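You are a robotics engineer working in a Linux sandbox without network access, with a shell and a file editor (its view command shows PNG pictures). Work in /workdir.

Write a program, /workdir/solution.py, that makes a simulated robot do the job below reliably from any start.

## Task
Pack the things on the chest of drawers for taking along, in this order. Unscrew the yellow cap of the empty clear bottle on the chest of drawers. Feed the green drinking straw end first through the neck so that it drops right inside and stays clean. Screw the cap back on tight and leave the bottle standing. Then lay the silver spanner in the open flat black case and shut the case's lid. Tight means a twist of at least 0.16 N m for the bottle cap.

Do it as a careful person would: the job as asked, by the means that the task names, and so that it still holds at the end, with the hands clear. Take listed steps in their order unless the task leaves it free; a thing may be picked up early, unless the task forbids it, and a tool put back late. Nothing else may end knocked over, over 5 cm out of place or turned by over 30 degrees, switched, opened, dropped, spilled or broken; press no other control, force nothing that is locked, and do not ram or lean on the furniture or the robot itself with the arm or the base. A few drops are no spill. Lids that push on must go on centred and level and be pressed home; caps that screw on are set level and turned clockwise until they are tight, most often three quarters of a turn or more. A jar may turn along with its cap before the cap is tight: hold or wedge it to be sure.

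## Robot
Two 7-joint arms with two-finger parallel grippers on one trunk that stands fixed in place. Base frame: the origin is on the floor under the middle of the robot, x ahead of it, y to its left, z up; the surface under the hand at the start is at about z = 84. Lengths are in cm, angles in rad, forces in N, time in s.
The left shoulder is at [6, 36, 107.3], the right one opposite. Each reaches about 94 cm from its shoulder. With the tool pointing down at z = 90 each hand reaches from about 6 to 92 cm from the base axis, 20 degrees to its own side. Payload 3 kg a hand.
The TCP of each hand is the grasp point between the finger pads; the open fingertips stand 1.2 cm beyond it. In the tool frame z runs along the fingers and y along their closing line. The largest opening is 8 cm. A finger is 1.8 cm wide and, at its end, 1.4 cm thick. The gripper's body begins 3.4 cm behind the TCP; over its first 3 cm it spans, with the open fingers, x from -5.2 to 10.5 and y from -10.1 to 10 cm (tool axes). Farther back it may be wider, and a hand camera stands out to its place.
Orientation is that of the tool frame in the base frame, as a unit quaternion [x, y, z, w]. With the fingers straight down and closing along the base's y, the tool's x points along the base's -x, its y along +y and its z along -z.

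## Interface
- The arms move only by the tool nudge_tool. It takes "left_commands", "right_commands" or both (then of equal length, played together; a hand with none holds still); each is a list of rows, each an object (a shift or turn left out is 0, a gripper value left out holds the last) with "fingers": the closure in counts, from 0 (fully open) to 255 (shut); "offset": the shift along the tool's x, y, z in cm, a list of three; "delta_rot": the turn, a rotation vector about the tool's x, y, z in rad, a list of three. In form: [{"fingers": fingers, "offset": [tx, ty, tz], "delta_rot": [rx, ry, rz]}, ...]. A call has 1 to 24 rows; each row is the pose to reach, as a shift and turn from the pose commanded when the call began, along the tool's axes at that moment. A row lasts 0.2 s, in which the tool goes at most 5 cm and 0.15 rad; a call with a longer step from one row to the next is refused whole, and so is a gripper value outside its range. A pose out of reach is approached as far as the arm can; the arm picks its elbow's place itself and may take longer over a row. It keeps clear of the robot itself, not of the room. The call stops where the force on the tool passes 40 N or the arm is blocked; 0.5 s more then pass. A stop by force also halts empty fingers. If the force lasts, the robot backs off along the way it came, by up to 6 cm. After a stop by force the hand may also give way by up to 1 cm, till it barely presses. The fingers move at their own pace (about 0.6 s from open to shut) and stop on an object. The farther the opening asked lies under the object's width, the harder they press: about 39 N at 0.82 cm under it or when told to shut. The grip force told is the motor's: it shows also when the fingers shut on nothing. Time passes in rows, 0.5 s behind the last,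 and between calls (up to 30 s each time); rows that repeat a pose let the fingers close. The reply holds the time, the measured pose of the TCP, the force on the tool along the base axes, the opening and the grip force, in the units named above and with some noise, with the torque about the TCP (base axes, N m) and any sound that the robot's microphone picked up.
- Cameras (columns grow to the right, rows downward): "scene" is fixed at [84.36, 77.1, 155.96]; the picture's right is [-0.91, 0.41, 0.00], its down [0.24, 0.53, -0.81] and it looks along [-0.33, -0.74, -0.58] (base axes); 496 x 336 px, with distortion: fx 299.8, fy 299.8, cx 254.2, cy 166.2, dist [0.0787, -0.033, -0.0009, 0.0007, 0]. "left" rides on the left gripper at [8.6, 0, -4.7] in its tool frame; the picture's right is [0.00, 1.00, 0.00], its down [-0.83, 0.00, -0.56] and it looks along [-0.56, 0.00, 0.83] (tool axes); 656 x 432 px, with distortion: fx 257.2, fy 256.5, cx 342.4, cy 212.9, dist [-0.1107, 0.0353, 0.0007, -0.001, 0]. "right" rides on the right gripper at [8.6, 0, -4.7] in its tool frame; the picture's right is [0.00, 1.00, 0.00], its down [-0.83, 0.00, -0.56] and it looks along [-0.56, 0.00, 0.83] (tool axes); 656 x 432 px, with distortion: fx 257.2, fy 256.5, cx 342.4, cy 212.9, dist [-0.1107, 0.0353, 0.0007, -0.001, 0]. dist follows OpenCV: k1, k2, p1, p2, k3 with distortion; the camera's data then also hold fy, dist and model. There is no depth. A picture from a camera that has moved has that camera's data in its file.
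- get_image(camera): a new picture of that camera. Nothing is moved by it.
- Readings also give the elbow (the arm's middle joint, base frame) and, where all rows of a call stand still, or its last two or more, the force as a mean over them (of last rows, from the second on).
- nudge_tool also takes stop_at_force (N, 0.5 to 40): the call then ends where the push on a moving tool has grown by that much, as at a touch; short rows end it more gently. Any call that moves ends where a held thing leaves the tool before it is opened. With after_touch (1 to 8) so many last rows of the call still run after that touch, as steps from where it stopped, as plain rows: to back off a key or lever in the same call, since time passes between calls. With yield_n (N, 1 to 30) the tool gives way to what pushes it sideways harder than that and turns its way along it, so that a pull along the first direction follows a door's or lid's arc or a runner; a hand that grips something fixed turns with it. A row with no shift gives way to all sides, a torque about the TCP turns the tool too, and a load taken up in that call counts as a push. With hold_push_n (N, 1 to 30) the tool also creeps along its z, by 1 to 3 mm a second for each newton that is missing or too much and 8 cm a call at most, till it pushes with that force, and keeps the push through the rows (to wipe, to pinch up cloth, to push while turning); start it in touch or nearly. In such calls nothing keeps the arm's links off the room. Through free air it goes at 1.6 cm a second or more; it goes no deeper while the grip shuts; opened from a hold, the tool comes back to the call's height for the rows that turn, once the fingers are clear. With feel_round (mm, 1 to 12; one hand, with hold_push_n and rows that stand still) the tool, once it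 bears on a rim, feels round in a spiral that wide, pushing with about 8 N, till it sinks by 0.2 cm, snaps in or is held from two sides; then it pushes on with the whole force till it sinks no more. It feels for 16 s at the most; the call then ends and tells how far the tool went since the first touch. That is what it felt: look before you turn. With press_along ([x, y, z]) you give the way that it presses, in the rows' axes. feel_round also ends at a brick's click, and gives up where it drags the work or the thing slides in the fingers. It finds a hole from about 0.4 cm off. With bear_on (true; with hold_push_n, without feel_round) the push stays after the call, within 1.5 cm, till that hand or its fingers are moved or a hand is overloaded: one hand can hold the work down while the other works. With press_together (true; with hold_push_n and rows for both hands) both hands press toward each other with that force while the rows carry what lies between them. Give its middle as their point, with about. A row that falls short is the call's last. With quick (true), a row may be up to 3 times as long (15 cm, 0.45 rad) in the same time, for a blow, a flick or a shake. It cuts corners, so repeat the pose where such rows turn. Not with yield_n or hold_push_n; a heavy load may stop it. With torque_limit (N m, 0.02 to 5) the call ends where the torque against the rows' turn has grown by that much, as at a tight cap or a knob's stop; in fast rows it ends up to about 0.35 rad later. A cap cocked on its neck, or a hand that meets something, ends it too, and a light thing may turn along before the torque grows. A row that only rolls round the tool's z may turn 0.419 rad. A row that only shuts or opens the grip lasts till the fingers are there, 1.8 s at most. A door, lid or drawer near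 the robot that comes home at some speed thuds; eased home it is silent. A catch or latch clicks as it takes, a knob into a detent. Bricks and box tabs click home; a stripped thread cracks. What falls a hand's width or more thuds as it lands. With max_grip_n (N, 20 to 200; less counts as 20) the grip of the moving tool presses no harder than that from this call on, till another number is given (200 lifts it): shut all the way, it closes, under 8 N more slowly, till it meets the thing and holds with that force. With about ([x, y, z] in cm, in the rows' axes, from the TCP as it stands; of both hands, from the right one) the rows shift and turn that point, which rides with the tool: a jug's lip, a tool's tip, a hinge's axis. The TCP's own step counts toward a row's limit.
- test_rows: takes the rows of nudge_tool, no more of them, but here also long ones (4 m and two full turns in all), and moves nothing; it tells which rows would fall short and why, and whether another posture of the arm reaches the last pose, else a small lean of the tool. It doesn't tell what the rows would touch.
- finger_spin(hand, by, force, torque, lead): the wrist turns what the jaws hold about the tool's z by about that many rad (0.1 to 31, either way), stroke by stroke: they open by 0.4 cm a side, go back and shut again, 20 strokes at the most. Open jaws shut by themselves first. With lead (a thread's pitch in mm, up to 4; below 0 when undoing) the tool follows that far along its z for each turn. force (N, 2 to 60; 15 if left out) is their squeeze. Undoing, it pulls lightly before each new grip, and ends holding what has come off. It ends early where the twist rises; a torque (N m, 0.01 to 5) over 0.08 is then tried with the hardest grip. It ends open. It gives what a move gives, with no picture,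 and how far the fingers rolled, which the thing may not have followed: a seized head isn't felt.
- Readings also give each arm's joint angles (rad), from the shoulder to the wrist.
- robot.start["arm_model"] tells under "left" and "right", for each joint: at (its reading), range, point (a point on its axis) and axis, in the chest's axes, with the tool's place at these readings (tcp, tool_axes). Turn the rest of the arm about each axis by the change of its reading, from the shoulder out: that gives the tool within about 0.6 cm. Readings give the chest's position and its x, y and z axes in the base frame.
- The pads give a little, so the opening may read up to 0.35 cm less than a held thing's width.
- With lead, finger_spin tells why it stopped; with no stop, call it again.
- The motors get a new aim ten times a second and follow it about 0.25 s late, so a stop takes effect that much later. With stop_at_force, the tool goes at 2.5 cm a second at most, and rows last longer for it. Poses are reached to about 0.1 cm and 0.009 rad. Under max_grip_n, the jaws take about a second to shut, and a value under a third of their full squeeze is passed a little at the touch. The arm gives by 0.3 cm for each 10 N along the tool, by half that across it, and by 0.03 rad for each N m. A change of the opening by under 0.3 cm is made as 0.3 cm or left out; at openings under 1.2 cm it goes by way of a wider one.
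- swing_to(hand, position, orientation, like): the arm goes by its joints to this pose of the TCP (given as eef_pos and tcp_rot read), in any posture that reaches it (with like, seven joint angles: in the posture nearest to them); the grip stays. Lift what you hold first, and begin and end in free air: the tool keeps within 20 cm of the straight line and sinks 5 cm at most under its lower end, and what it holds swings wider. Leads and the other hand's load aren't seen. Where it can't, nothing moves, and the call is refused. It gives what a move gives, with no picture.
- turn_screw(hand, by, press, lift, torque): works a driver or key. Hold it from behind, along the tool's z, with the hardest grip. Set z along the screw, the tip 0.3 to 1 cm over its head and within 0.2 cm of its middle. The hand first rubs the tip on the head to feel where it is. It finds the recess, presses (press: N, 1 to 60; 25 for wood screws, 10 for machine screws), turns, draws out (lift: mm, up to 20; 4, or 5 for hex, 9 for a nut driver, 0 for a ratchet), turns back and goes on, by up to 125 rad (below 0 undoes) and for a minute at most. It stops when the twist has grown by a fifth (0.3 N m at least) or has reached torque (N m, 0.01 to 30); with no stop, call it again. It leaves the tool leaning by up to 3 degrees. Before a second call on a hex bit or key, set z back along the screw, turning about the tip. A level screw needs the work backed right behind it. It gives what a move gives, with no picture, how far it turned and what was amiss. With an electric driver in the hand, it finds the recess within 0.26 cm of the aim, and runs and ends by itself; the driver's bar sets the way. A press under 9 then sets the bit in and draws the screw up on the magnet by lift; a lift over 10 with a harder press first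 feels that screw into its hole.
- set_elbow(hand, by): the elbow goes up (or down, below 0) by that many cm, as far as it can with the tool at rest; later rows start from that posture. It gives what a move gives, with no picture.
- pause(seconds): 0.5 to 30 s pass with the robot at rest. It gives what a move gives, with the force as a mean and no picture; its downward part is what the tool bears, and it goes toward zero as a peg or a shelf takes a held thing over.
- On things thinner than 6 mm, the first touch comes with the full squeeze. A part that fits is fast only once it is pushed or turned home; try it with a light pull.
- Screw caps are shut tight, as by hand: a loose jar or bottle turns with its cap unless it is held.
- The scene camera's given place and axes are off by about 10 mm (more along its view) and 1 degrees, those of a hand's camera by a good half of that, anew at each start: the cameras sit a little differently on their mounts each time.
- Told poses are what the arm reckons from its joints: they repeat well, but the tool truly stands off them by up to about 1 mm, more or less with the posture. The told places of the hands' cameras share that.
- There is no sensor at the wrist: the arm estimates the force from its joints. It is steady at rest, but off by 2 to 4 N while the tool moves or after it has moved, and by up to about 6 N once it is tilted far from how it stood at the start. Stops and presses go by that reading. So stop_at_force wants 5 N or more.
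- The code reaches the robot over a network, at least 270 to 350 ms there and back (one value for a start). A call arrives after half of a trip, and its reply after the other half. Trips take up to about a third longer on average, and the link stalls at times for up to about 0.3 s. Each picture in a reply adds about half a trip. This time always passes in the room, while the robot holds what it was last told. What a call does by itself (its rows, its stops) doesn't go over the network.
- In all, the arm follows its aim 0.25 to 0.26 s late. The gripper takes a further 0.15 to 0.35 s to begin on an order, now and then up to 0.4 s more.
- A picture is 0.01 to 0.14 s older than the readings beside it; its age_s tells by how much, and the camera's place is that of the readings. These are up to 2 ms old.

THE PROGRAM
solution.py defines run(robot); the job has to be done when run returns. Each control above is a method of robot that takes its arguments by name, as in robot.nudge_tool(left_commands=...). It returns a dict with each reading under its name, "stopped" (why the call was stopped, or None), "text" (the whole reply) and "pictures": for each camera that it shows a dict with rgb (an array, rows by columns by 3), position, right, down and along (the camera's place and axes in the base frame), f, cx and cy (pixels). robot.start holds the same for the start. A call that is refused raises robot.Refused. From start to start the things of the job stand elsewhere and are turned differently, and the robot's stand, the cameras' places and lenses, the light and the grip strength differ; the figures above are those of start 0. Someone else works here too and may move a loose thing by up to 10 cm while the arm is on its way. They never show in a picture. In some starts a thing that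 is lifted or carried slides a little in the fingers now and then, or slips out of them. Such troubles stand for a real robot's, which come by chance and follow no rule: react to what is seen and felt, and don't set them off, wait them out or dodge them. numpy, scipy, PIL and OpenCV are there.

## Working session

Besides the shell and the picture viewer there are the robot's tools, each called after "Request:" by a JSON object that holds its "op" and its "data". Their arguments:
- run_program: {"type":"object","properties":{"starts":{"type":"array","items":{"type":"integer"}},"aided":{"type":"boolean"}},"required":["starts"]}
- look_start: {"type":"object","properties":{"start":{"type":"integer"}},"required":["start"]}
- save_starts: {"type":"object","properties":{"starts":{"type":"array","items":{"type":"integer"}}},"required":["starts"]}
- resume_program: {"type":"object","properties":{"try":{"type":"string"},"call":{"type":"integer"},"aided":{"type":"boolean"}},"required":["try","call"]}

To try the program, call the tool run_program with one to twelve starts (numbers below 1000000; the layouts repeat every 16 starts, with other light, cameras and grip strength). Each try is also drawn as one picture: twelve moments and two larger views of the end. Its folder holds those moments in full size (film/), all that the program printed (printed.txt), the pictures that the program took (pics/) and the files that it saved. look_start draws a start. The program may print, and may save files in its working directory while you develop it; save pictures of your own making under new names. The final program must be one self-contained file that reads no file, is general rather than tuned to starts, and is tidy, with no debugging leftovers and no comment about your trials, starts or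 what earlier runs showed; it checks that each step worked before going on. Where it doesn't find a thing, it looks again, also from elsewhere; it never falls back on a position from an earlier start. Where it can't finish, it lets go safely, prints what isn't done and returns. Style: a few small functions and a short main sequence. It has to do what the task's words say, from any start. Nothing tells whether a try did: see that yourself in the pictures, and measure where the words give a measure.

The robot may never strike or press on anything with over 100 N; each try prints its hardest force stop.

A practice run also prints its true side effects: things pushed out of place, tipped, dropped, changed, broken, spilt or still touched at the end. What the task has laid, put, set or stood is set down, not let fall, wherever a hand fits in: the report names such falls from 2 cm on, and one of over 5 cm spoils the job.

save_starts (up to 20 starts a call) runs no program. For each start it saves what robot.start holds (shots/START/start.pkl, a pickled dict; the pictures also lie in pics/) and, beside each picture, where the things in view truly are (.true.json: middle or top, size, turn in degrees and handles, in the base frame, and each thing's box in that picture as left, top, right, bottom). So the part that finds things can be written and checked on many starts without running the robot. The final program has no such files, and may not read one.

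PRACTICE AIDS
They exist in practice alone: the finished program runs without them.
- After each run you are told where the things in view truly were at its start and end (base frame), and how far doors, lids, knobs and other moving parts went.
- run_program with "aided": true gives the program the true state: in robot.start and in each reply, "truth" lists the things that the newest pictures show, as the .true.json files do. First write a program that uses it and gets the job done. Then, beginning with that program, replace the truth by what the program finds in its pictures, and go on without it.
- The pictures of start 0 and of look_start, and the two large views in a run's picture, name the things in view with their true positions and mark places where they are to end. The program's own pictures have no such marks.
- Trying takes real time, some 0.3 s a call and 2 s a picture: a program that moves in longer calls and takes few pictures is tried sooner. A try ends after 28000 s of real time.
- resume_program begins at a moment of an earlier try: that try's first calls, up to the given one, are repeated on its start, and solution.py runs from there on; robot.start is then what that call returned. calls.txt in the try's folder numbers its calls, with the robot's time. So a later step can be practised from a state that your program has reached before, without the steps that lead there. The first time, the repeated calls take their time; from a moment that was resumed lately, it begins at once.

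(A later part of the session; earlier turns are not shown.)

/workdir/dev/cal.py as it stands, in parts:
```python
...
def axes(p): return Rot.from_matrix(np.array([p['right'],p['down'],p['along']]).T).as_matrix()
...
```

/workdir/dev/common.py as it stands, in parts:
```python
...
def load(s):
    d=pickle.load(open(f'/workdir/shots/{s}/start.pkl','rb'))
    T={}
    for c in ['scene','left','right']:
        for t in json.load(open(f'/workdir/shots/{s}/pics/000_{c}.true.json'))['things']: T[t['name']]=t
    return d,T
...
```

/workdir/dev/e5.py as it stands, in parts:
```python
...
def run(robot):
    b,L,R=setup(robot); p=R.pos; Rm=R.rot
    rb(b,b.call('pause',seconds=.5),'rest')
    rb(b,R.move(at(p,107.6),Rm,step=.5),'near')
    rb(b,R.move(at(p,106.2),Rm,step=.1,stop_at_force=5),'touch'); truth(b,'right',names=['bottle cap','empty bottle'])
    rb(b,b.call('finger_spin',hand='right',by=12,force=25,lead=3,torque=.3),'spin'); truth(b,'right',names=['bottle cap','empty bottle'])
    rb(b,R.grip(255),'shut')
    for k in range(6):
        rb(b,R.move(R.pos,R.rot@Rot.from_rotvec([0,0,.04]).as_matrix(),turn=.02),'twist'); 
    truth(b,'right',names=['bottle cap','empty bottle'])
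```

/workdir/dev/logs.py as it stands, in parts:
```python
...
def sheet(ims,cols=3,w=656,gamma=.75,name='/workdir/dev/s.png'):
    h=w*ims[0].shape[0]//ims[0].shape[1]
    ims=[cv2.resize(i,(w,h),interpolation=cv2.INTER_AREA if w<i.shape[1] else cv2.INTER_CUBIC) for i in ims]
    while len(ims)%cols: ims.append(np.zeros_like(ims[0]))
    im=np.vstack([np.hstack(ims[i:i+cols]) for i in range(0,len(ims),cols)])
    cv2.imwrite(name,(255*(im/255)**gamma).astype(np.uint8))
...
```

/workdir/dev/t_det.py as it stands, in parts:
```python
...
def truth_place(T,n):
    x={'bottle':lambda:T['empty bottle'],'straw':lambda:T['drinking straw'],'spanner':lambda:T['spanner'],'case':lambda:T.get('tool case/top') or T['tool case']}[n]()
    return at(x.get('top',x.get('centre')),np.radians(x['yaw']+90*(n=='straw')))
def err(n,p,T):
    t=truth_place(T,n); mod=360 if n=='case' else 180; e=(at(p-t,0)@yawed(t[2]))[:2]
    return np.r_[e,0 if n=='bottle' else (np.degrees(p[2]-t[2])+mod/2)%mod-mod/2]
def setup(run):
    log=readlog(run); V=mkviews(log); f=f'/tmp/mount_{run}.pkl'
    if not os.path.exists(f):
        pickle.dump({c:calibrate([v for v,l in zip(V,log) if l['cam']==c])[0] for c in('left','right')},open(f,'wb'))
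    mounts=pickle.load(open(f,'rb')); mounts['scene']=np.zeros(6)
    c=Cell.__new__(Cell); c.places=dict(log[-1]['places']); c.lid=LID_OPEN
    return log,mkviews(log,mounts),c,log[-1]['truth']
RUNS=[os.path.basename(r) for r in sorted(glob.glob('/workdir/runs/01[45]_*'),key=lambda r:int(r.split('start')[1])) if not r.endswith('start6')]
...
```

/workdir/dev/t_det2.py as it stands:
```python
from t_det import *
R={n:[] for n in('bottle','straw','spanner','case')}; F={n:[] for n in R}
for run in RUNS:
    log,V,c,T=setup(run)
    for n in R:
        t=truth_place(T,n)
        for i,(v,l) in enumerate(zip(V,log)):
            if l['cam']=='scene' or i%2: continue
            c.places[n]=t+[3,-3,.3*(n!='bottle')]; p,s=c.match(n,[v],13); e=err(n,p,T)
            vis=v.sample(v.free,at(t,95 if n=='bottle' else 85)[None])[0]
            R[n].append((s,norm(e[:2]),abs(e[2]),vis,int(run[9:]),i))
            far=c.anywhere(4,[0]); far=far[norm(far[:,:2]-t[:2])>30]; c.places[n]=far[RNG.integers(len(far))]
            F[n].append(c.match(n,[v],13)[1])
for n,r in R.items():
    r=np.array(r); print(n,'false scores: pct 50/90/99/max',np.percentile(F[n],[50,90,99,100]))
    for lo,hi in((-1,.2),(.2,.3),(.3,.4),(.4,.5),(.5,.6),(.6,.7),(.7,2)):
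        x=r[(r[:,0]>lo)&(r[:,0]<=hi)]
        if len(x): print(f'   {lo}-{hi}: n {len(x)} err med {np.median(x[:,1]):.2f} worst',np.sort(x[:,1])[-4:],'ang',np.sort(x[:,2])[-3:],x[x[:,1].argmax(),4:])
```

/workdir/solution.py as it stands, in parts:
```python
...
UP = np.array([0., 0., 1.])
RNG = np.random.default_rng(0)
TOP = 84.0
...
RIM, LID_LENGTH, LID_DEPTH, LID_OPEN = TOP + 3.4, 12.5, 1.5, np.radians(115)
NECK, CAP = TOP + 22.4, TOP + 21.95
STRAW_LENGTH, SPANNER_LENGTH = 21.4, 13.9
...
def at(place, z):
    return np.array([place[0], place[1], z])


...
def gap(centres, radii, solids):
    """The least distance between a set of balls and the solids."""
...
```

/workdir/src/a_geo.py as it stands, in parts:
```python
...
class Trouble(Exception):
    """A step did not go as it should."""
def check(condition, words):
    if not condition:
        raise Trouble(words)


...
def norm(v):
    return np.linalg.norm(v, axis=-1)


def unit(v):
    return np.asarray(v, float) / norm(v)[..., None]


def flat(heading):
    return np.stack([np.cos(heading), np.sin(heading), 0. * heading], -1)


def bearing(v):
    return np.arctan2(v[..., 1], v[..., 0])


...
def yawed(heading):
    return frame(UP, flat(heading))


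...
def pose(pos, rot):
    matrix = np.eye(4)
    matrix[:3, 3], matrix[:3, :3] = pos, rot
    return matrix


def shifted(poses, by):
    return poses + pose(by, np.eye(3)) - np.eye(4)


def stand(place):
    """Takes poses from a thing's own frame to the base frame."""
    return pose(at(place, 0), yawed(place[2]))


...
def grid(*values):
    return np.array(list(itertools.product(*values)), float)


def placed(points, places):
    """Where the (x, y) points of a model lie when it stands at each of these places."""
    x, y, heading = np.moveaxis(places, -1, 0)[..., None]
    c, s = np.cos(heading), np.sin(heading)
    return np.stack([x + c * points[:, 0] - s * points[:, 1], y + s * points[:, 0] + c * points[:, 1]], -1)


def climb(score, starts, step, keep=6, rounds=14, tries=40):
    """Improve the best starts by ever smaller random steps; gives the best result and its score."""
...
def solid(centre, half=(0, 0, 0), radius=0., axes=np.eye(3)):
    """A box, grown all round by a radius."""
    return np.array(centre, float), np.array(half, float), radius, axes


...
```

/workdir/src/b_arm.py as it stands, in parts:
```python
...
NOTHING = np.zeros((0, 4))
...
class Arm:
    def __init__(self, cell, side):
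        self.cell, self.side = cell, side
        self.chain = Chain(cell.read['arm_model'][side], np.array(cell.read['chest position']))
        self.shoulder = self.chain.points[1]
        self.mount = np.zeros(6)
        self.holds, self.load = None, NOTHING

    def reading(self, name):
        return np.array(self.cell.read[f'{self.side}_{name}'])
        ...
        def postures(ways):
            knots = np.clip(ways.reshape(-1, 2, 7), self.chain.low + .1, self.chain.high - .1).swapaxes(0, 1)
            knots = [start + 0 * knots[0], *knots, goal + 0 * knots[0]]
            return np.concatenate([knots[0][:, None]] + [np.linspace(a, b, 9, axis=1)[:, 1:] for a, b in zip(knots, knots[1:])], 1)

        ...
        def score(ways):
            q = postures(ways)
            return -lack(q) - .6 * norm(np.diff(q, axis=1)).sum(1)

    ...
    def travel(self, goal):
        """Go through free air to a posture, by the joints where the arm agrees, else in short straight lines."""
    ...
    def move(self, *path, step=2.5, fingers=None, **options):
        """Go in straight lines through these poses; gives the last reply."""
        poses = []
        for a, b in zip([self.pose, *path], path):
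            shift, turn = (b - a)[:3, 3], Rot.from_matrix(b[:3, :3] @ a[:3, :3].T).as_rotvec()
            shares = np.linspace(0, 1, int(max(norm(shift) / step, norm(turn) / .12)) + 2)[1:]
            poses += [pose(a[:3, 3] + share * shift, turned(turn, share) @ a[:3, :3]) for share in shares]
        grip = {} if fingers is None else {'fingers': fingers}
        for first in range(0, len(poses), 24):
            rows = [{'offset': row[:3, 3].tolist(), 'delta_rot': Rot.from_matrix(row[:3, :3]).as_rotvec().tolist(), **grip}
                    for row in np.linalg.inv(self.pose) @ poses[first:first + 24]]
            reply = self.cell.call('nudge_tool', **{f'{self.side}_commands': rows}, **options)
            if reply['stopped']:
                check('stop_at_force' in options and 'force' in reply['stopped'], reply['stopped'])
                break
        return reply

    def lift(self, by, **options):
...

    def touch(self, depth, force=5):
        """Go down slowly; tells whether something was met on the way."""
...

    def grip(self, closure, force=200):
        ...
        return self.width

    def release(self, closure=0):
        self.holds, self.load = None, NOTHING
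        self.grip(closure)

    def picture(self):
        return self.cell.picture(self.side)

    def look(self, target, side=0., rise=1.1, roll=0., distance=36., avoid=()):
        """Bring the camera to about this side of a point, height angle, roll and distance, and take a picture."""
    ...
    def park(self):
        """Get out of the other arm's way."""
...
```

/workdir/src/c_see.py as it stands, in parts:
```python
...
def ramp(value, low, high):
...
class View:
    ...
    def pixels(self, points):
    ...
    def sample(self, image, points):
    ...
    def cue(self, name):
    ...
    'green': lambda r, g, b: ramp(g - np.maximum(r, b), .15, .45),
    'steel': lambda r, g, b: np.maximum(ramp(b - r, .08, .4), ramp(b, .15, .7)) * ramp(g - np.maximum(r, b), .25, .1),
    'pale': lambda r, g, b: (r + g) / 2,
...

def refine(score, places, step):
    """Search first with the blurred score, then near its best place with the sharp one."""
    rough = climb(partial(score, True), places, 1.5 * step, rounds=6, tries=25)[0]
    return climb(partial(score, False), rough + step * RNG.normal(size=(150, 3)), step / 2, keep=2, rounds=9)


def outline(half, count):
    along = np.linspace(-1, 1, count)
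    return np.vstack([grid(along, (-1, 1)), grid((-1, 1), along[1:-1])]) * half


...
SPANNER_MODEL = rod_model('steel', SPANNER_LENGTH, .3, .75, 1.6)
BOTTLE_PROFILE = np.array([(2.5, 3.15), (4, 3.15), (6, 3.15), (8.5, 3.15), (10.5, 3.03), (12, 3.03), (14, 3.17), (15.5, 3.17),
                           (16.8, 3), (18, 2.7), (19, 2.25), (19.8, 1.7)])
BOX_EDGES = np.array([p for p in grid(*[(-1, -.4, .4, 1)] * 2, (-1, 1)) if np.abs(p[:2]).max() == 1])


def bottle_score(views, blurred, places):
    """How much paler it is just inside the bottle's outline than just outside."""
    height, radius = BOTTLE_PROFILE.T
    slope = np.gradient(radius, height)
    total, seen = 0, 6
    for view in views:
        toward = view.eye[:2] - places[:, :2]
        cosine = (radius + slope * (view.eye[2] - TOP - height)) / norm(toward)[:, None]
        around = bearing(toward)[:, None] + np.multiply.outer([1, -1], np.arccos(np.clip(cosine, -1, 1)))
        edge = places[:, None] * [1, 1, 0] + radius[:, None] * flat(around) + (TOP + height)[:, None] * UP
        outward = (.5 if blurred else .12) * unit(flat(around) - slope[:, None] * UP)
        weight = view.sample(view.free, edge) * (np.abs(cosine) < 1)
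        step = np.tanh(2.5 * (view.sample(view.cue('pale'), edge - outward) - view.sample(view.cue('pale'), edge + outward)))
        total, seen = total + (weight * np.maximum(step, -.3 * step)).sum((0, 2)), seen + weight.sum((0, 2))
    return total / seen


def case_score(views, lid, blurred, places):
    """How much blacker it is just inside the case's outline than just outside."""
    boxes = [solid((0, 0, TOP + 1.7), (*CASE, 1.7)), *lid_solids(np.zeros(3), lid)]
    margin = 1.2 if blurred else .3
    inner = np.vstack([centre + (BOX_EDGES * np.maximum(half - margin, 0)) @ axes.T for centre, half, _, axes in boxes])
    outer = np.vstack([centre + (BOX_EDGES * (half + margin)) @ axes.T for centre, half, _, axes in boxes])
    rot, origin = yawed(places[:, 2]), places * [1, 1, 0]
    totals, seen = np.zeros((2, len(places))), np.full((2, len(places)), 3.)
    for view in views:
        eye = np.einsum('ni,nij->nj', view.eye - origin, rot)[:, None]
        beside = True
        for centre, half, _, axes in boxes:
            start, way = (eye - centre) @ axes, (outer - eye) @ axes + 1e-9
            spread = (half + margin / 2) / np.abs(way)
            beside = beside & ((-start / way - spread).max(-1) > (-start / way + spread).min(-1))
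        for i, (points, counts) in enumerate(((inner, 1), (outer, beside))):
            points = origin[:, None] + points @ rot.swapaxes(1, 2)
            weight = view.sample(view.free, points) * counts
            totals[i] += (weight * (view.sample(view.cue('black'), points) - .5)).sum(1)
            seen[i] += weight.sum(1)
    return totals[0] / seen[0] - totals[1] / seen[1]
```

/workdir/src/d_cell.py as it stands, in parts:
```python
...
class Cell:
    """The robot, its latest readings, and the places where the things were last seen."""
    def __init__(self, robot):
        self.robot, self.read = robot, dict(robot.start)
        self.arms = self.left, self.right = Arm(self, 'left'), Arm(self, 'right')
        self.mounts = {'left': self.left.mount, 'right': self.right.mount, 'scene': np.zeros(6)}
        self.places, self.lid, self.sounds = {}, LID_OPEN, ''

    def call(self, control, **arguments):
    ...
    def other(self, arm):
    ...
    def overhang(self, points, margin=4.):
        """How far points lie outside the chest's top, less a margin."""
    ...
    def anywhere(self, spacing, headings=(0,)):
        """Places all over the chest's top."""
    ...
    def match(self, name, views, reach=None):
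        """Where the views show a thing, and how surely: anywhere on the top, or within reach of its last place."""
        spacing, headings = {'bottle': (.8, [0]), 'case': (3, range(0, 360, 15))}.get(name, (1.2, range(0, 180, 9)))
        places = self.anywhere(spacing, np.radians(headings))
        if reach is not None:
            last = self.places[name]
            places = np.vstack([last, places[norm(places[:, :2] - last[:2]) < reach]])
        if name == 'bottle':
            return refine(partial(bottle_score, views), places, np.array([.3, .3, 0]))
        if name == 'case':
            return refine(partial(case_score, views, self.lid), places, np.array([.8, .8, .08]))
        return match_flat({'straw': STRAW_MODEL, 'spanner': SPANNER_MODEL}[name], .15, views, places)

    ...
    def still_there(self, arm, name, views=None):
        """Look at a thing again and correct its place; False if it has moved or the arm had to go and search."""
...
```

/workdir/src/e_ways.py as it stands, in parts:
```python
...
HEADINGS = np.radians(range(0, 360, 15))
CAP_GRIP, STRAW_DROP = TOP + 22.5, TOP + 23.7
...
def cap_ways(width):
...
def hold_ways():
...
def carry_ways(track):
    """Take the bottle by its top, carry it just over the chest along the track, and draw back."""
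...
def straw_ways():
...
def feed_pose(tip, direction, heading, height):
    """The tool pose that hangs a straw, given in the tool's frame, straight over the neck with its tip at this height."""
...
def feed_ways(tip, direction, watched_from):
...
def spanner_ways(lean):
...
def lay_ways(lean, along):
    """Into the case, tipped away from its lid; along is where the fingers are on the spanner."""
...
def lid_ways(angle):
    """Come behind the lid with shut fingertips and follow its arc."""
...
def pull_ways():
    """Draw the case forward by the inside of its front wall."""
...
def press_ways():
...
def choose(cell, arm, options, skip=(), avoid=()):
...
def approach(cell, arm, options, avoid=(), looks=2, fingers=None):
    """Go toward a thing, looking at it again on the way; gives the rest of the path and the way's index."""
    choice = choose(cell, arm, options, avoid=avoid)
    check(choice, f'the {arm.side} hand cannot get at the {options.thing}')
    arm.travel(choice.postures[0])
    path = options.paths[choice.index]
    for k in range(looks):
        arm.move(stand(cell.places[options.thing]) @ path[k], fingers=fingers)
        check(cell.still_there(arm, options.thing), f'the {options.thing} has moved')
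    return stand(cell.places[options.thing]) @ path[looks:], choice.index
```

```bash
cd /workdir && python - <<'E'
p='src/c_see.py'; s=open(p).read()
a=s.index('BOTTLE_PROFILE ='); b=s.index('BOX_EDGES =')
s=s[:a]+'''BODY = np.array([(2.5, 3.15, 0), (4, 3.15, 0), (6, 3.15, 0), (8.5, 3.15, 0), (10.5, 3.03, 0), (12, 3.03, 0), (14, 3.17, 0),
                 (15.5, 3.17, -.06), (16.8, 3, -.2), (18, 2.7, -.35), (19, 2.25, -.55), (19.8, 1.7, -.7)]) + [TOP, 0, 0]
RIM_SLOPES = -np.array([0, .12, .25, .45, .7, 1.1, 1.7, 2.6])
CAP_EDGES = np.vstack([grid([CAP + .75], [1.55], RIM_SLOPES), grid([CAP - .75], [1.55], -RIM_SLOPES)])
NECK_EDGES = grid([NECK], [1.3], RIM_SLOPES)
'''+s[b:]
a=s.index('def bottle_score'); b=s.index('def case_score')
s=s[:a]+'''def round_score(views, cue, gain, profile, blurred, places):
    """How much more of a cue shows just inside an upright round thing than just outside.

    Its profile is a list of (height, radius, slope).
    """
    height, radius, slope = profile.T
    total, seen = 0, len(profile) / 2
    for view in views:
        toward = view.eye[:2] - places[:, :2]
        cosine = (radius + slope * (view.eye[2] - height)) / norm(toward)[:, None]
        around = bearing(toward)[:, None] + np.multiply.outer([1, -1], np.arccos(np.clip(cosine, -1, 1)))
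        edge = places[:, None] * [1, 1, 0] + radius[:, None] * flat(around) + height[:, None] * UP
        outward = (.5 if blurred else .12) * unit(flat(around) - slope[:, None] * UP)
        weight = view.sample(view.free, edge) * (np.abs(cosine) < 1)
        step = np.tanh(gain * (view.sample(view.cue(cue), edge - outward) - view.sample(view.cue(cue), edge + outward)))
        total, seen = total + (weight * np.maximum(step, -.3 * step)).sum((0, 2)), seen + weight.sum((0, 2))
    return total / seen


def bottle_score(views, capped, blurred, places):
    top = ('yellow', 1.5, CAP_EDGES) if capped else ('pale', 2.5, NECK_EDGES)
    return .6 * round_score(views, 'pale', 2.5, BODY, blurred, places) + .4 * round_score(views, *top, blurred, places)


'''+s[b:]
open(p,'w').write(s)
p='src/d_cell.py'; s=open(p).read()
s=s.replace("partial(bottle_score, views)","partial(bottle_score, views, self.capped)")
s=s.replace("self.places, self.lid, self.sounds = {}, LID_OPEN, ''","self.places, self.sounds = {}, ''\n        self.capped, self.fed, self.lid = True, False, LID_OPEN")
open(p,'w').write(s)
p='dev/t_det.py'; s=open(p).read()
s=s.replace("c.lid=LID_OPEN","c.lid=LID_OPEN; c.capped=True")
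open(p,'w').write(s)
E
cd dev && time python t_det.py && time python t_det2.py
```

```text
 0 |bot  0.03  0.02  0.00 s0.62 2.5s |str  0.05  0.04  0.47 s0.86 1.0s |spa -0.25 -0.03  0.36 s0.73 0.9s |cas  0.17 -0.08  0.78 s0.70 5.1s
 1 |bot  0.05  0.10  0.00 s0.61 2.3s |str -6.40  0.02  0.15 s0.48 1.0s |spa -0.20 -0.04 -0.50 s0.68 0.8s |cas  0.11  0.17  0.15 s0.69 5.2s
 2 |bot -0.05 -0.04  0.00 s0.54 2.5s |str  0.07  0.17 -0.05 s0.68 1.1s |spa -0.38 -0.14  0.29 s0.58 0.8s |cas -0.33 -0.20 -0.24 s0.56 5.0s
 3 |bot  0.04  0.08  0.00 s0.51 2.5s |str  6.15  0.04 -0.44 s0.43 1.0s |spa  0.05  0.07  0.13 s0.69 0.9s |cas  0.05  0.01 -0.21 s0.58 5.2s
 4 |bot -0.02  0.07  0.00 s0.64 2.5s |str  0.06 -0.17  0.47 s0.87 0.9s |spa -0.06  0.12  1.12 s0.75 0.8s |cas  0.07  0.14  1.03 s0.58 5.1s
 5 |bot  0.03 -0.02  0.00 s0.63 2.6s |str -0.04  0.02  0.20 s0.84 1.0s |spa -0.08 -0.05  0.44 s0.76 0.9s |cas  0.26  0.13  1.41 s0.64 5.1s
 7 |bot -0.14  0.16  0.00 s0.62 2.5s |str  0.01  0.09  0.15 s0.87 0.6s |spa -0.22  0.03  0.19 s0.77 0.6s |cas  0.38  0.17  0.21 s0.83 5.1s
 8 |bot  0.11 -0.13  0.00 s0.58 2.4s |str  0.03 -0.01 -0.02 s0.91 0.8s |spa -0.24  0.07 -0.22 s0.73 0.8s |cas -0.06  0.28 -0.74 s0.64 5.0s
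 9 |bot -0.10  0.03  0.00 s0.64 2.4s |str -0.13  0.04 -0.03 s0.83 0.9s |spa -0.12  0.15  0.15 s0.77 0.8s |cas -0.04  0.33  0.20 s0.71 5.1s
10 |bot  0.17  0.14  0.00 s0.47 2.5s |str  0.03  0.13  0.02 s0.70 0.9s |spa  0.04 -0.01  0.25 s0.70 0.9s |cas  0.06  0.06  0.41 s0.62 5.3s
11 |bot  0.03  0.02  0.00 s0.62 2.3s |str  0.03 -0.05  0.25 s0.72 0.8s |spa -0.03  0.08  1.43 s0.74 0.8s |cas -0.16  0.08 -0.20 s0.73 5.0s
12 |bot -0.13  0.01  0.00 s0.63 2.4s |str -0.06  0.01  0.06 s0.83 0.8s |spa -0.05  0.25  0.81 s0.80 0.7s |cas -0.07 -0.06 -0.43 s0.70 4.9s
13 |bot -0.04 -0.02  0.00 s0.62 2.3s |str -0.03  0.08  0.31 s0.84 0.9s |spa  0.06 -0.08 -0.01 s0.80 0.8s |cas -0.20  0.03  0.30 s0.62 4.8s
14 |bot  0.09  0.05  0.00 s0.53 2.4s |str  0.02 -0.06  0.69 s0.77 0.8s |spa -0.10 -0.06  0.00 s0.73 0.7s |cas -0.08  0.11  0.05 s0.79 5.0s
15 |bot -0.03  0.05  0.00 s0.57 2.4s |str -0.09  0.01  0.22 s0.79 0.9s |spa -0.11 -0.05  0.09 s0.63 1.0s |cas -0.11 -0.17 -0.05 s0.61 5.0s
bottle false scores: pct 50/90/99/max [0.11 0.17 0.23 0.23]
   -1-0.2: n 3 err med 1.19 worst [0.98 1.19 8.22] ang [0. 0. 0.] [3. 4.]
   0.2-0.3: n 4 err med 0.30 worst [0.15 0.27 0.33 1.06] ang [0. 0. 0.] [15.  4.]
   0.3-0.4: n 14 err med 0.57 worst [0.87 1.07 1.26 1.29] ang [0. 0. 0.] [7. 8.]
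   0.4-0.5: n 28 err med 0.26 worst [0.85 0.98 0.99 1.01] ang [0. 0. 0.] [ 1. 12.]
   0.5-0.6: n 41 err med 0.21 worst [0.76 1.4  1.43 1.45] ang [0. 0. 0.] [ 8. 14.]
   0.6-0.7: n 15 err med 0.13 worst [0.23 0.23 0.35 0.84] ang [0. 0. 0.] [ 1. 14.]
straw false scores: pct 50/90/99/max [0.04 0.08 0.2  0.22]
   -1-0.2: n 4 err med 0.66 worst [0.19 0.42 0.9  3.53] ang [0.6  1.19 6.11] [3. 4.]
   0.2-0.3: n 3 err med 10.91 worst [ 4.26 10.91 11.51] ang [0.41 0.48 3.34] [5. 4.]
   0.3-0.4: n 6 err med 3.12 worst [0.51 5.72 6.01 7.53] ang [0.36 0.66 0.87] [3. 0.]
   0.4-0.5: n 8 err med 6.25 worst [6.57 7.48 7.7  7.84] ang [0.82 0.96 1.98] [ 1. 14.]
   0.5-0.6: n 9 err med 5.63 worst [5.63 5.87 6.31 7.56] ang [1.4  1.4  1.45] [ 3. 14.]
   0.6-0.7: n 3 err med 0.41 worst [0.19 0.41 4.89] ang [0.   0.12 1.02] [11.  8.]
   0.7-2: n 72 err med 0.13 worst [0.26 0.26 0.27 0.38] ang [1.25 1.27 1.3 ] [13. 12.]
spanner false scores: pct 50/90/99/max [0.23 0.35 0.49 0.49]
   -1-0.2: n 2 err med 4.17 worst [0.27 8.06] ang [ 1.97 43.56] [ 1. 10.]
   0.2-0.3: n 4 err med 4.98 worst [ 0.13  0.42  9.55 16.99] ang [ 6.32 20.25 58.36] [ 3. 10.]
   0.3-0.4: n 4 err med 0.23 worst [0.12 0.18 0.28 0.87] ang [0.66 1.26 2.95] [15. 10.]
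   0.4-0.5: n 3 err med 0.10 worst [0.1 0.1 0.2] ang [0.24 1.   1.65] [14.  4.]
   0.5-0.6: n 4 err med 0.80 worst [0.11 0.29 1.31 2.  ] ang [1.13 2.61 3.26] [15.  4.]
   0.6-0.7: n 14 err med 0.26 worst [0.38 0.39 0.45 0.49] ang [1.15 1.32 1.74] [2. 4.]
   0.7-2: n 74 err med 0.20 worst [0.51 0.57 0.72 1.05] ang [1.78 2.07 2.34] [2. 8.]
case false scores: pct 50/90/99/max [0.17 0.34 0.45 0.46]
   0.3-0.4: n 1 err med 5.73 worst [5.73] ang [13.13] [3. 0.]
   0.4-0.5: n 8 err med 5.50 worst [ 6.08  7.57 11.65 16.14] ang [ 87.09  89.42 119.24] [ 0. 14.]
   0.5-0.6: n 20 err med 0.36 worst [ 1.6   3.88  8.47 16.09] ang [ 86.88  86.97 141.4 ] [12. 14.]
   0.6-0.7: n 31 err med 0.50 worst [1.16 4.3  6.5  8.35] ang [ 89.34 141.16 179.7 ] [ 2. 10.]
   0.7-2: n 45 err med 0.29 worst [2.98 5.81 6.23 9.94] ang [133.24 143.03 156.11] [15.  4.]
real	2m29.153s
user	2m35.527s
sys	0m1.731s

real	1m11.624s
user	1m19.535s
sys	0m0.931s
```

```bash
cd /workdir/dev && cat > t_green.py <<'E'
from t_det import *
ims=[]
for run in ('014_start1','015_start3','015_start2','014_start10'):
    log,V,c,T=setup(run); t=truth_place(T,'straw')
    for i in (8,12):
        v=V[i]; P=np.insert(placed(grid(np.arange(-13,13,.06),np.arange(-2,2,.06)),t),2,TOP+.35,axis=1).reshape(434,67,3).swapaxes(0,1)
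        px=np.float32(v.pixels(P)); a=cv2.remap(v.rgb[:,:,::-1].copy(),px,None,cv2.INTER_LINEAR); g=cv2.remap(v.cue('green'),px,None,cv2.INTER_LINEAR)
        ims.append(np.hstack([a,np.uint8(np.dstack([g]*3)*255)]))
        r,gg,b=np.log((np.float32(a[33,:,::-1])+4)/(v.wood+4)).T
        print(run,i,v.wood,'g-max',(gg-np.maximum(r,b))[50:400:40],'g-r',(gg-r)[50:400:80],'g-b',(gg-b)[50:400:80])
sheet(ims,1,1300)
E
python t_green.py
```

```text
014_start1 8 [57.29 46.44 42.86] g-max [0.52 0.53 0.48 0.5  0.52 0.49 0.5  0.5  0.56] g-r [0.67 0.65 0.67 0.68 0.72] g-b [0.52 0.48 0.52 0.5  0.56]
014_start1 12 [60.4  50.9  47.32] g-max [0.54 0.53 0.56 0.58 0.53 0.52 0.59 0.58 0.6 ] g-r [0.67 0.7  0.66 0.7  0.7 ] g-b [0.54 0.56 0.53 0.59 0.6 ]
015_start3 8 [59.31 53.   51.54] g-max [ 0.56  0.52  0.55 -0.07 -0.07 -0.06 -0.06 -0.08  0.13] g-r [ 0.68  0.55 -0.07 -0.06  0.37] g-b [0.56 0.55 1.34 1.34 0.13]
015_start3 12 [60.48 48.79 44.82] g-max [0.51 0.53 0.55 0.55 0.56 0.56 0.52 0.61 0.54] g-r [0.69 0.69 0.71 0.69 0.73] g-b [0.51 0.55 0.56 0.52 0.54]
015_start2 8 [53.03 41.31 38.5 ] g-max [0.21 0.36 0.38 0.29 0.33 0.22 0.22 0.33 0.38] g-r [0.21 0.38 0.33 0.29 0.38] g-b [0.26 0.42 0.39 0.22 0.38]
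015_start2 12 [48.99 36.24 32.59] g-max [0.53 0.54 0.49 0.53 0.52 0.53 0.57 0.57 0.62] g-r [0.69 0.72 0.69 0.76 0.77] g-b [0.53 0.49 0.52 0.57 0.62]
014_start10 8 [61.79 51.75 48.03] g-max [0.48 0.46 0.47 0.44 0.11 0.21 0.25 0.26 0.27] g-r [0.6  0.6  0.32 0.43 0.42] g-b [0.48 0.47 0.11 0.25 0.27]
014_start10 12 [63.46 51.62 46.85] g-max [0.41 0.47 0.45 0.47 0.53 0.5  0.55 0.56 0.55] g-r [0.57 0.62 0.64 0.68 0.67] g-b [0.41 0.45 0.53 0.55 0.55]
```

View /workdir/dev/s.png

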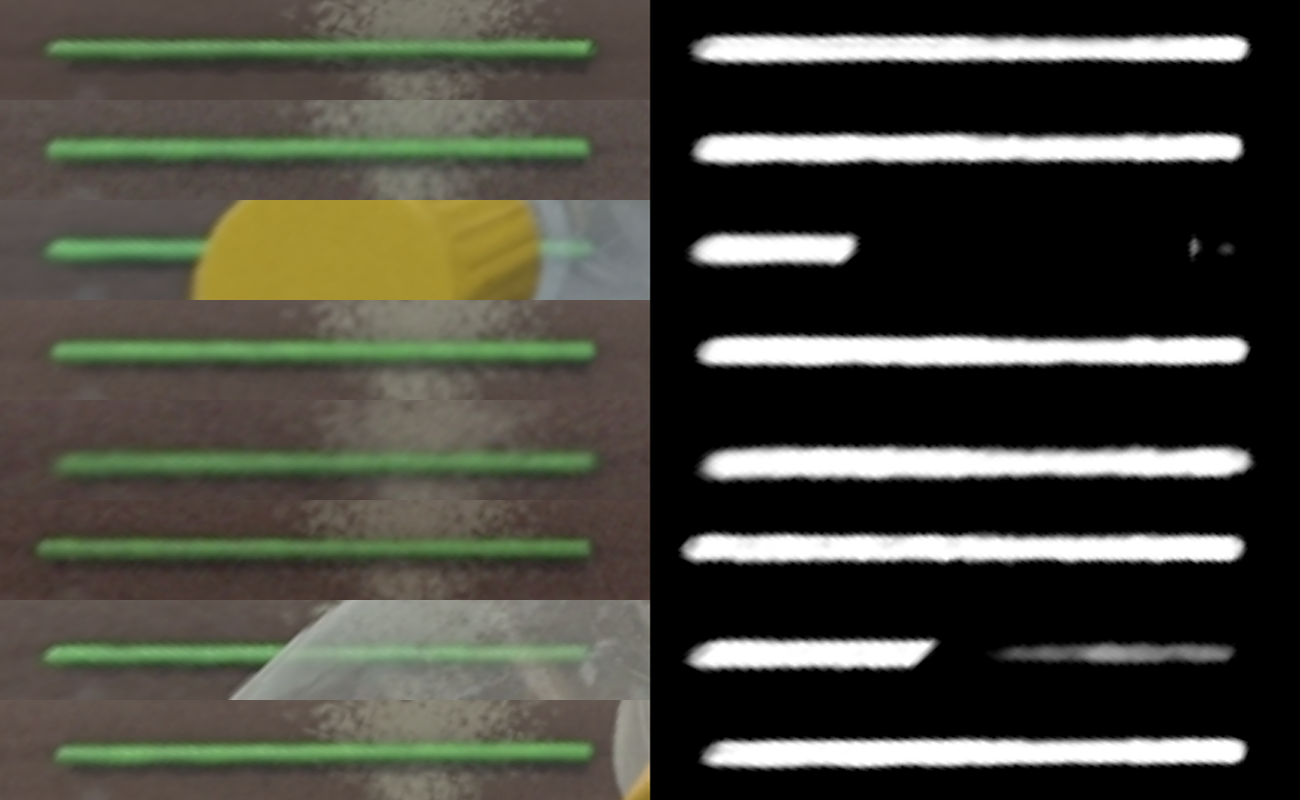

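```bash
cd /workdir && python - <<'E'
p='src/c_see.py'; s=open(p).read()
a=s.index('def refine'); b=s.index('def outline')
s=s[:a]+'''def refine(score, places, step):
    """Search with the blurred score, again along the best place's heading, and then near it with the sharp score."""
    for slide in (10, 0):
        best = climb(partial(score, True), places, 1.5 * step, rounds=6, tries=20)[0]
        noise = RNG.normal(size=(200, 3)) * np.linspace(0, 1, 200)[:, None]
        places = best + step * noise + np.outer(RNG.normal(size=200), slide * step[0] * flat(best[2])) * bool(step[2])
    return climb(partial(score, False), places, step / 2, keep=2, rounds=9)


'''+s[b:]
open(p,'w').write(s)
E
cat > src/f_job.py <<'E'


# ---------------------------------------------------------------- the bottle

def workable(cell, spot):
    """Whether both hands could do the rest of their work with the bottle standing here."""
    needs = [(cell.right, cap_ways(8.)), (cell.left, hold_ways())]
    if not cell.fed:
        needs.append((cell.left, feed_ways(np.array([-19, 0, 1]), np.array([-1, 0, 0]), 0)))
    if not cell.fed and cell.left.holds != 'straw':
        needs.append((cell.left, straw_ways()))
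    real, cell.places['bottle'] = cell.places['bottle'], spot
    good = gap(at(spot, CAP + 8)[None], 13.5, cell.things('bottle')) > 0 and all(
        (choice := choose(cell, arm, options, skip=('left', 'right'))) and choice.room > 1 for arm, options in needs)
    cell.places['bottle'] = real
    return good


def free_room(cell, points, *skip):
    """How far points on the top are from its edge and from the things on it."""
    above = points * [1, 1, 0] + (TOP + 1) * UP
    things = gap(above[..., None, :], 0, cell.things('chest', *skip))
    lid = gap(above[..., None, :] + 10 * UP, 0, cell.things('chest', *skip))
    return np.minimum(np.minimum(things, lid), 20 - cell.overhang(above, 20))


def free_track(cell, spot):
    """The shifts that take the bottle past the other things to a spot; None if there is no way."""
    start = at(cell.places['bottle'], 0)
    bends = np.vstack([(start + spot) / 2, cell.anywhere(4)])
    points = np.concatenate([np.linspace(start, bends, 12), np.linspace(bends, spot, 12)])
    room = free_room(cell, points, 'bottle')
    length = norm(bends - start) + norm(spot - bends) + 1e3 * (room.min(0) < min(5, room[0, 0] - .3))
    return [0 * start, bends[length.argmin()] - start, spot - start] if length.min() < 1e3 else None


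def carry_bottle(cell, arm, options):
    (grasp, *track, _), _ = approach(cell, arm, options, fingers=0)
    arm.move(grasp)
    check(2.2 < arm.grip(255, 25) < 3.6, 'the hand has missed the bottle')
    arm.holds = 'bottle'
    try:
        arm.move(*track, step=1.5)
        arm.touch(1.8)
    finally:
        cell.places['bottle'] = cell.places['bottle'] + at(arm.pos - grasp[:3, 3], 0)
        arm.retreat = [shifted(arm.pose, (grasp - arm.retreat[-1])[:3, 3] * -1)]
        arm.let_go()
    cell.still_there(arm, 'bottle')


def make_workable(cell):
    """Stand the bottle elsewhere if the hands cannot work on it where it is."""
    if workable(cell, cell.places['bottle']):
        return
    spots = cell.anywhere(2)
    room = free_room(cell, spots, 'bottle')
    reach = np.maximum(norm(spots - at(cell.right.shoulder, 0)) - 68, 0)
    costs = reach - 1.5 * np.minimum(room, 10) + .1 * norm(spots - cell.places['bottle']) + RNG.uniform(0, 3, len(spots))
    for spot in [spots[i] for i in np.argsort(costs) if room[i] > 5.5][:40]:
        track = free_track(cell, spot)
        if track and workable(cell, spot):
            for arm in (cell.right, cell.left):
                options = carry_ways(track)
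                if not arm.holds and choose(cell, arm, options, skip=('left', 'right')):
                    cell.other(arm).park()
                    return carry_bottle(cell, arm, options)
    raise Trouble('there is no spot at which the bottle can be worked on')


def hold_bottle(cell):
    left = cell.left
    make_workable(cell)
    if not choose(cell, left, hold_ways()) or not cell.right.holds:
        cell.right.park()
    (grasp,), _ = approach(cell, left, hold_ways(), fingers=0)
    left.move(grasp)
    check(5 < left.grip(255, 20) < 6.6, 'the left hand has missed the bottle')
    left.holds = 'bottle'


def spin(cell, by, force, **options):
    """Turn the cap until the wrist stops by itself; gives the reason and the angle."""
    rolled = 0
    for _ in range(3):
        reply = cell.call('finger_spin', hand='right', by=by, force=force, lead=3 * int(np.sign(by)), **options)
        rolled += abs(reply['fingers rolled'])
        if reply['stopped']:
            break
        force += 15
    return str(reply['stopped']), rolled


def watch_bottle(cell):
    """Set the right camera beside the neck, out of the left hand's way; gives the heading of its view."""
    neck, left = at(cell.places['bottle'], NECK + 3), cell.left
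    across = unit(np.cross(at(neck - left.shoulder, 0), UP))
    side = np.angle(np.exp(1j * (bearing(across) - bearing(cell.right.shoulder - neck))))
    view = cell.right.look(neck, side, .5, 0, 30, avoid=[solid(neck + 10 * UP, (0, 0, 18), 11)])
    return view


def unscrew_cap(cell):
    right = cell.right
    hold_bottle(cell)
    (above,), _ = approach(cell, right, cap_ways(8.), fingers=0)
    right.move(shifted(above, (CAP_GRIP - above[2, 3]) * UP))
    stopped, _ = spin(cell, -12, 30)
    check('come off' in stopped and 2.6 < right.width < 3.4, f'the cap has not come off ({stopped})')
    cell.places['bottle'], cell.capped = at(right.pos, 0), False
    right.holds, right.load, right.retreat = 'cap', np.array([[0, 0, .6, 1.7]]), []
    right.lift(4.5)


def screw_cap_on(cell):
    right = cell.right
    hold_bottle(cell)
    (above,), _ = approach(cell, right, cap_ways(3.))
    right.move(above)
    check(right.touch(2.5), 'the cap has not met the neck')
    if right.pos[2] > CAP_GRIP + .9:
        cell.call('nudge_tool', right_commands=[{}] * 2, hold_push_n=6, feel_round=5)
    stopped, rolled = spin(cell, 12, 25, torque=.4)
    right.holds, right.load, right.retreat = None, NOTHING, [shifted(right.pose, 6 * UP)]
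    cell.capped = True
    check('torque' in stopped and rolled > 3 and right.pos[2] < CAP_GRIP + .4, f'the cap is not tight ({stopped})')
    right.let_go()
    cell.left.let_go()


# ---------------------------------------------------------------- the straw

def pinch(arm):
    """Close on the straw just enough to hold it: a harder grip would crush it."""
    for closure in (235, 235, 235, 236, 236, 236):
        arm.grip(215)
        if arm.grip(closure) <= .62:
            return
    raise Trouble('the fingers do not close on the straw')


def pick_straw(cell):
    left, options = cell.left, straw_ways()
    (grasp,), index = approach(cell, left, options, fingers=170)
    left.move(grasp)
    pinch(left)
    ends = [(np.linalg.inv(options.paths[index, -1]) @ [x, 0, TOP + .35, 1])[:3] for x in (STRAW_LENGTH / 2, -STRAW_LENGTH / 2)]
    left.holds, left.load, left.retreat = 'straw', np.insert(np.linspace(*sorted(ends, key=norm), 12), 3, .5, axis=1), []
    left.lift(8, step=1.5)


def sight_straw(views, tip, direction):
    """The tip and the direction of a straw that two views show near the expected line."""
    for tolerance in (5, 1.5, .7):
        normals = []
        for view in views:
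            rays = view.rays('green')
            across = unit(np.cross(rays, direction))
            along = (np.cross(view.eye - tip, rays) * across).sum(1) / -norm(np.cross(rays, direction))
            near = (np.abs(across @ (view.eye - tip)) < tolerance) & (along > -STRAW_LENGTH) & (along < 4 + tolerance)
            check(near.sum() > 40, 'the straw is not in the hand')
            normals.append(np.linalg.svd(rays[near], full_matrices=False)[2][2])
        line = unit(np.cross(*normals))
        tip = tip + (np.percentile(along[near], 99.5) - .05) * direction
        direction = line * np.sign(line @ direction)
        tip = np.linalg.solve([*normals, direction], [n @ v.eye for n, v in zip(normals, views)] + [direction @ tip])
    return tip, direction


def straw_is_in(cell, views):
    """Whether a straw shows within the bottle's body, and none over its neck."""
    axis = at(cell.places['bottle'], 0)
    inside = axis + grid(*[np.linspace(-2.6, 2.6, 21)] * 2, TOP + np.array([4, 7, 10, 13, 16])).reshape(-1, 5, 3)
    over = axis + grid(*[np.linspace(-1, 1, 9)] * 2, [NECK + 1.5])
    return (max(np.median(v.sample(v.cue('greenish'), inside).max(0)) for v in views) > .5
            and min(v.sample(v.cue('green'), over).max() for v in views) < .5)


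def feed_straw(cell):
    left, right = cell.arms
    watching = watch_bottle(cell)
    left.let_go()
    make_workable(cell)
    if left.holds != 'straw':
        pick_straw(cell)
    tip, direction = left.load[-1, :3], unit(left.load[-1, :3] - left.load[0, :3])
    choice = choose(cell, left, feed_ways(tip, direction, bearing(watching.axes[:, 2])))
    check(choice, 'the left hand cannot bring the straw over the bottle')
    left.travel(choice.postures[0])
    for height in (NECK + 1.2, NECK - 2.5):
        views, (*rot, _), pos = [left.picture(), right.picture()], left.pose[:, :3], left.pos
        tip, direction = sight_straw(views, pos + rot @ tip, rot @ direction)
        tip, direction = (tip - pos) @ rot, direction @ rot
        check(cell.still_there(right, 'bottle', views), 'the bottle has moved')
        left.move(stand(cell.places['bottle']) @ feed_pose(tip, direction, HEADINGS[choice.index], height), step=1)
    left.lift(STRAW_DROP + 2 * abs(direction[2]) - left.pos[2], step=1)
    left.retreat = [shifted(left.pose, 3 * UP), shifted(left.pose, 5 * UP - 8 * left.pose[:3, 2])]
    left.let_go(150)
    cell.fed = straw_is_in(cell, [left.picture(), right.picture()])
    check(cell.fed, 'the straw is not in the bottle')
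    del cell.places['straw']


# ---------------------------------------------------------------- the spanner and the case

def free_arm(cell, *needs):
    """An arm that can follow one of each of these ways, with the other arm parked; None if neither can."""
    for arm in (cell.right, cell.left):
        if all(choose(cell, arm, options, skip=('left', 'right')) for options in needs):
            cell.other(arm).park()
            return arm
    return None


def lay_spanner(cell):
    for lean in (0, -.3, .3, -.6, .6):
        options = spanner_ways(lean)
        if arm := free_arm(cell, options, lay_ways(lean, 0)):
            break
    check(arm, 'no hand can bring the spanner to the case')
    (grasp,), index = approach(cell, arm, options, fingers=150)
    arm.move(grasp)
    check(.6 < arm.grip(255) < 1.6, 'the hand has missed the spanner')
    ends = [(np.linalg.inv(options.paths[index, -1]) @ [x, 0, TOP + .35, 1])[:3] for x in (-6, 6)]
    arm.holds, arm.load, arm.retreat = 'spanner', np.insert(np.linspace(*ends, 7), 3, 1, axis=1), []
    arm.lift(8)
    (low,), _ = approach(cell, arm, lay_ways(lean, -np.mean(ends, 0)[0]))
    arm.move(low)
    check(arm.touch(2.6) and arm.width > .6, 'the spanner has not met the floor of the case')
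    arm.lift(.2)
    arm.let_go(195)
    arm.picture()
    del cell.places['spanner']


def pull_case(cell):
    """Make room behind the lid."""
    options = pull_ways()
    arm = free_arm(cell, options)
    check(arm, 'no hand can get at the case')
    path, _ = approach(cell, arm, options, fingers=255)
    arm.retreat = [path[-1]]
    arm.move(*path, step=1)
    cell.places['case'] = cell.places['case'] - 3.7 * yawed(cell.places['case'][2])[:, 1]
    cell.still_there(arm, 'case')


def lower_lid(cell):
    options = lid_ways(cell.lid)
    if not free_arm(cell, options):
        pull_case(cell)
    arm = free_arm(cell, options)
    check(arm, 'no hand can get behind the lid')
    path, _ = approach(cell, arm, options, fingers=255)
    arm.move(*path, step=1)
    arm.retreat, cell.lid = [], .04
    arm.lift(6)


def latch_lid(cell):
    options = press_ways()
    arm = free_arm(cell, options)
    check(arm, 'no hand can get at the lid')
    approach(cell, arm, options, fingers=255)
    arm.lift(-2.5)
    cell.sounds = ''
    for force in (6, 12, 20, 30):
        check(arm.touch(2.5, force), 'the lid is not under the fingers')
        if 'click' in cell.sounds:
            break
        arm.lift(.7)
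    check('click' in cell.sounds, 'the lid has not clicked shut')
    arm.retreat = [shifted(arm.pose, 10 * UP)]
    arm.withdraw()


# ---------------------------------------------------------------- the job

def recover(cell):
    for arm in (cell.right, cell.left):
        if arm.holds in (None, 'bottle'):
            arm.let_go(None)


def attempt(cell, step):
    """Do a step, beginning it anew after each trouble; tells whether it was done."""
    for _ in range(4):
        try:
            step(cell)
            return True
        except (Trouble, cell.robot.Refused) as trouble:
            print(f'{step.__name__}: {trouble}')
            recover(cell)
    return False


def run(robot):
    cell = Cell(robot)
    steps = [survey, unscrew_cap, feed_straw, screw_cap_on, lay_spanner, lower_lid, latch_lid]
    for k, step in enumerate(steps):
        if not attempt(cell, step):
            print('Not done:', ', '.join(step.__name__ for step in steps[k:]))
            return
    print('Done.')
E
python - <<'E'
p='/workdir/src/b_arm.py'; s=open(p).read()
s=s.replace("        self.holds, self.load = None, NOTHING\n\n    def reading","        self.holds, self.load, self.retreat = None, NOTHING, []\n\n    def reading")
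a=s.index("    def release("); b=s.index("    def picture(")
s=s[:a]+'''    def withdraw(self):
        """Go back out the way the hand came in."""
        path, self.retreat = self.retreat, []
        if path:
            self.move(*path)

    def let_go(self, closure=0):
        if self.holds or self.retreat:
            self.holds, self.load = None, NOTHING
            self.grip(closure or 0)
            self.withdraw()

'''+s[b:]
open(p,'w').write(s)
p='/workdir/src/e_ways.py'; s=open(p).read()
s=s.replace("""    return stand(cell.places[options.thing]) @ path[looks:], choice.index""","""    path = stand(cell.places[options.thing]) @ path
    arm.retreat = list(path[1::-1])
    return path[looks:], choice.index""")
open(p,'w').write(s)
p='/workdir/src/c_see.py'; s=open(p).read()
s=s.replace("    'steel':","    'greenish': lambda r, g, b: ramp(g - np.maximum(r, b), .04, .14),\n    'steel':")
open(p,'w').write(s)
E
cd dev; cat > t_det3.py <<'E'
from t_det import *
for run in RUNS:
    log,V,c,T=setup(run); W=[v for v,l in zip(V,log) if l['cam']!='scene']; out=f'{run[9:]:>2}'
    for n in('straw','spanner'):
        p,s=c.match(n,W); out+=f' |{n[:3]} '+' '.join(f'{x:5.2f}' for x in err(n,p,T))+f' s{s:.2f}'
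        es=[]
        for v in W[1::3]:
            c.places[n]=truth_place(T,n)+[3,-3,.3]; p,s=c.match(n,[v],13); es.append(norm(err(n,p,T)[:2]) if s>SURE[n] else -1)
        out+=str(np.array(es).round(1))
    print(out)
E
python t_det3.py
```

```text
 0 |str  0.06  0.04  0.45 s0.86[0.1 0.2 0.1 0.1 0.2] |spa -0.24 -0.02  0.36 s0.73[0.  0.2 0.2 0.4 0.5]
 1 |str -0.16  0.02  0.01 s0.86[0.2 0.1 0.1 0.2 0.1] |spa -0.19 -0.04 -0.42 s0.68[0.3 0.3 0.3 0.1 0.6]
 2 |str  0.05  0.16 -0.02 s0.68[0.6 0.5 0.5 0.2 0.2] |spa -0.38 -0.14  0.21 s0.58[0.3 0.3 1.  0.4 0.4]
 3 |str -0.03  0.07  0.05 s0.77[ 0.3  0.  -1.   0.1  0.1] |spa  0.04  0.06  0.11 s0.69[0.2 0.1 0.2 0.2 0.2]
 4 |str  0.05 -0.17  0.47 s0.87[0.3 0.1 0.2 0.1 0.3] |spa -0.08  0.11  1.09 s0.75[0.2 0.2 0.  0.1 0.1]
 5 |str -0.04  0.03  0.19 s0.84[0.1 0.1 0.1 0.1 0.1] |spa -0.11 -0.06  0.37 s0.76[0.  0.1 0.2 0.2 0.4]
 7 |str  0.03  0.09  0.13 s0.87[-1.   0.3  0.1  0.1  0.2] |spa -0.22  0.03  0.22 s0.77[0.1 0.1 0.2 0.1 0.3]
 8 |str  0.03 -0.01 -0.01 s0.91[0.  0.  0.1 0.1 0.2] |spa -0.23  0.07 -0.22 s0.73[0.4 0.1 0.2 0.2 0.3]
 9 |str -0.13  0.05 -0.03 s0.83[0.1 0.1 0.2 0.1 0.1] |spa -0.10  0.17  0.10 s0.77[0.3 0.1 0.1 8.1 0.3]
10 |str  0.02  0.12  0.03 s0.70[0.2 0.2 0.6 0.2 0.2] |spa  0.03 -0.00  0.23 s0.70[0.4 0.1 0.3 0.  0. ]
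11 |str  0.02 -0.05  0.27 s0.72[-1.   0.1  0.5  0.1  0.2] |spa -0.04  0.08  1.47 s0.74[0.3 0.2 0.1 0.1 0.2]
12 |str -0.05  0.00  0.09 s0.83[0.3 0.2 0.1 0.1 0.1] |spa -0.05  0.25  0.76 s0.80[0.3 0.2 0.1 0.2 0.2]
13 |str -0.02  0.08  0.37 s0.84[0.2 0.1 0.1 0.1 0.1] |spa  0.05 -0.08 -0.01 s0.80[0.3 0.1 0.1 0.3 0.3]
14 |str  0.03 -0.06  0.60 s0.77[0.1 0.1 0.  0.2 0.2] |spa -0.06 -0.06  0.01 s0.73[0.1 0.2 0.1 0.2 0.1]
15 |str -0.09  0.01  0.27 s0.79[0.  0.1 0.2 0.1 0. ] |spa -0.11 -0.05  0.14 s0.63[1.  1.5 0.1 0.  0.3]
```

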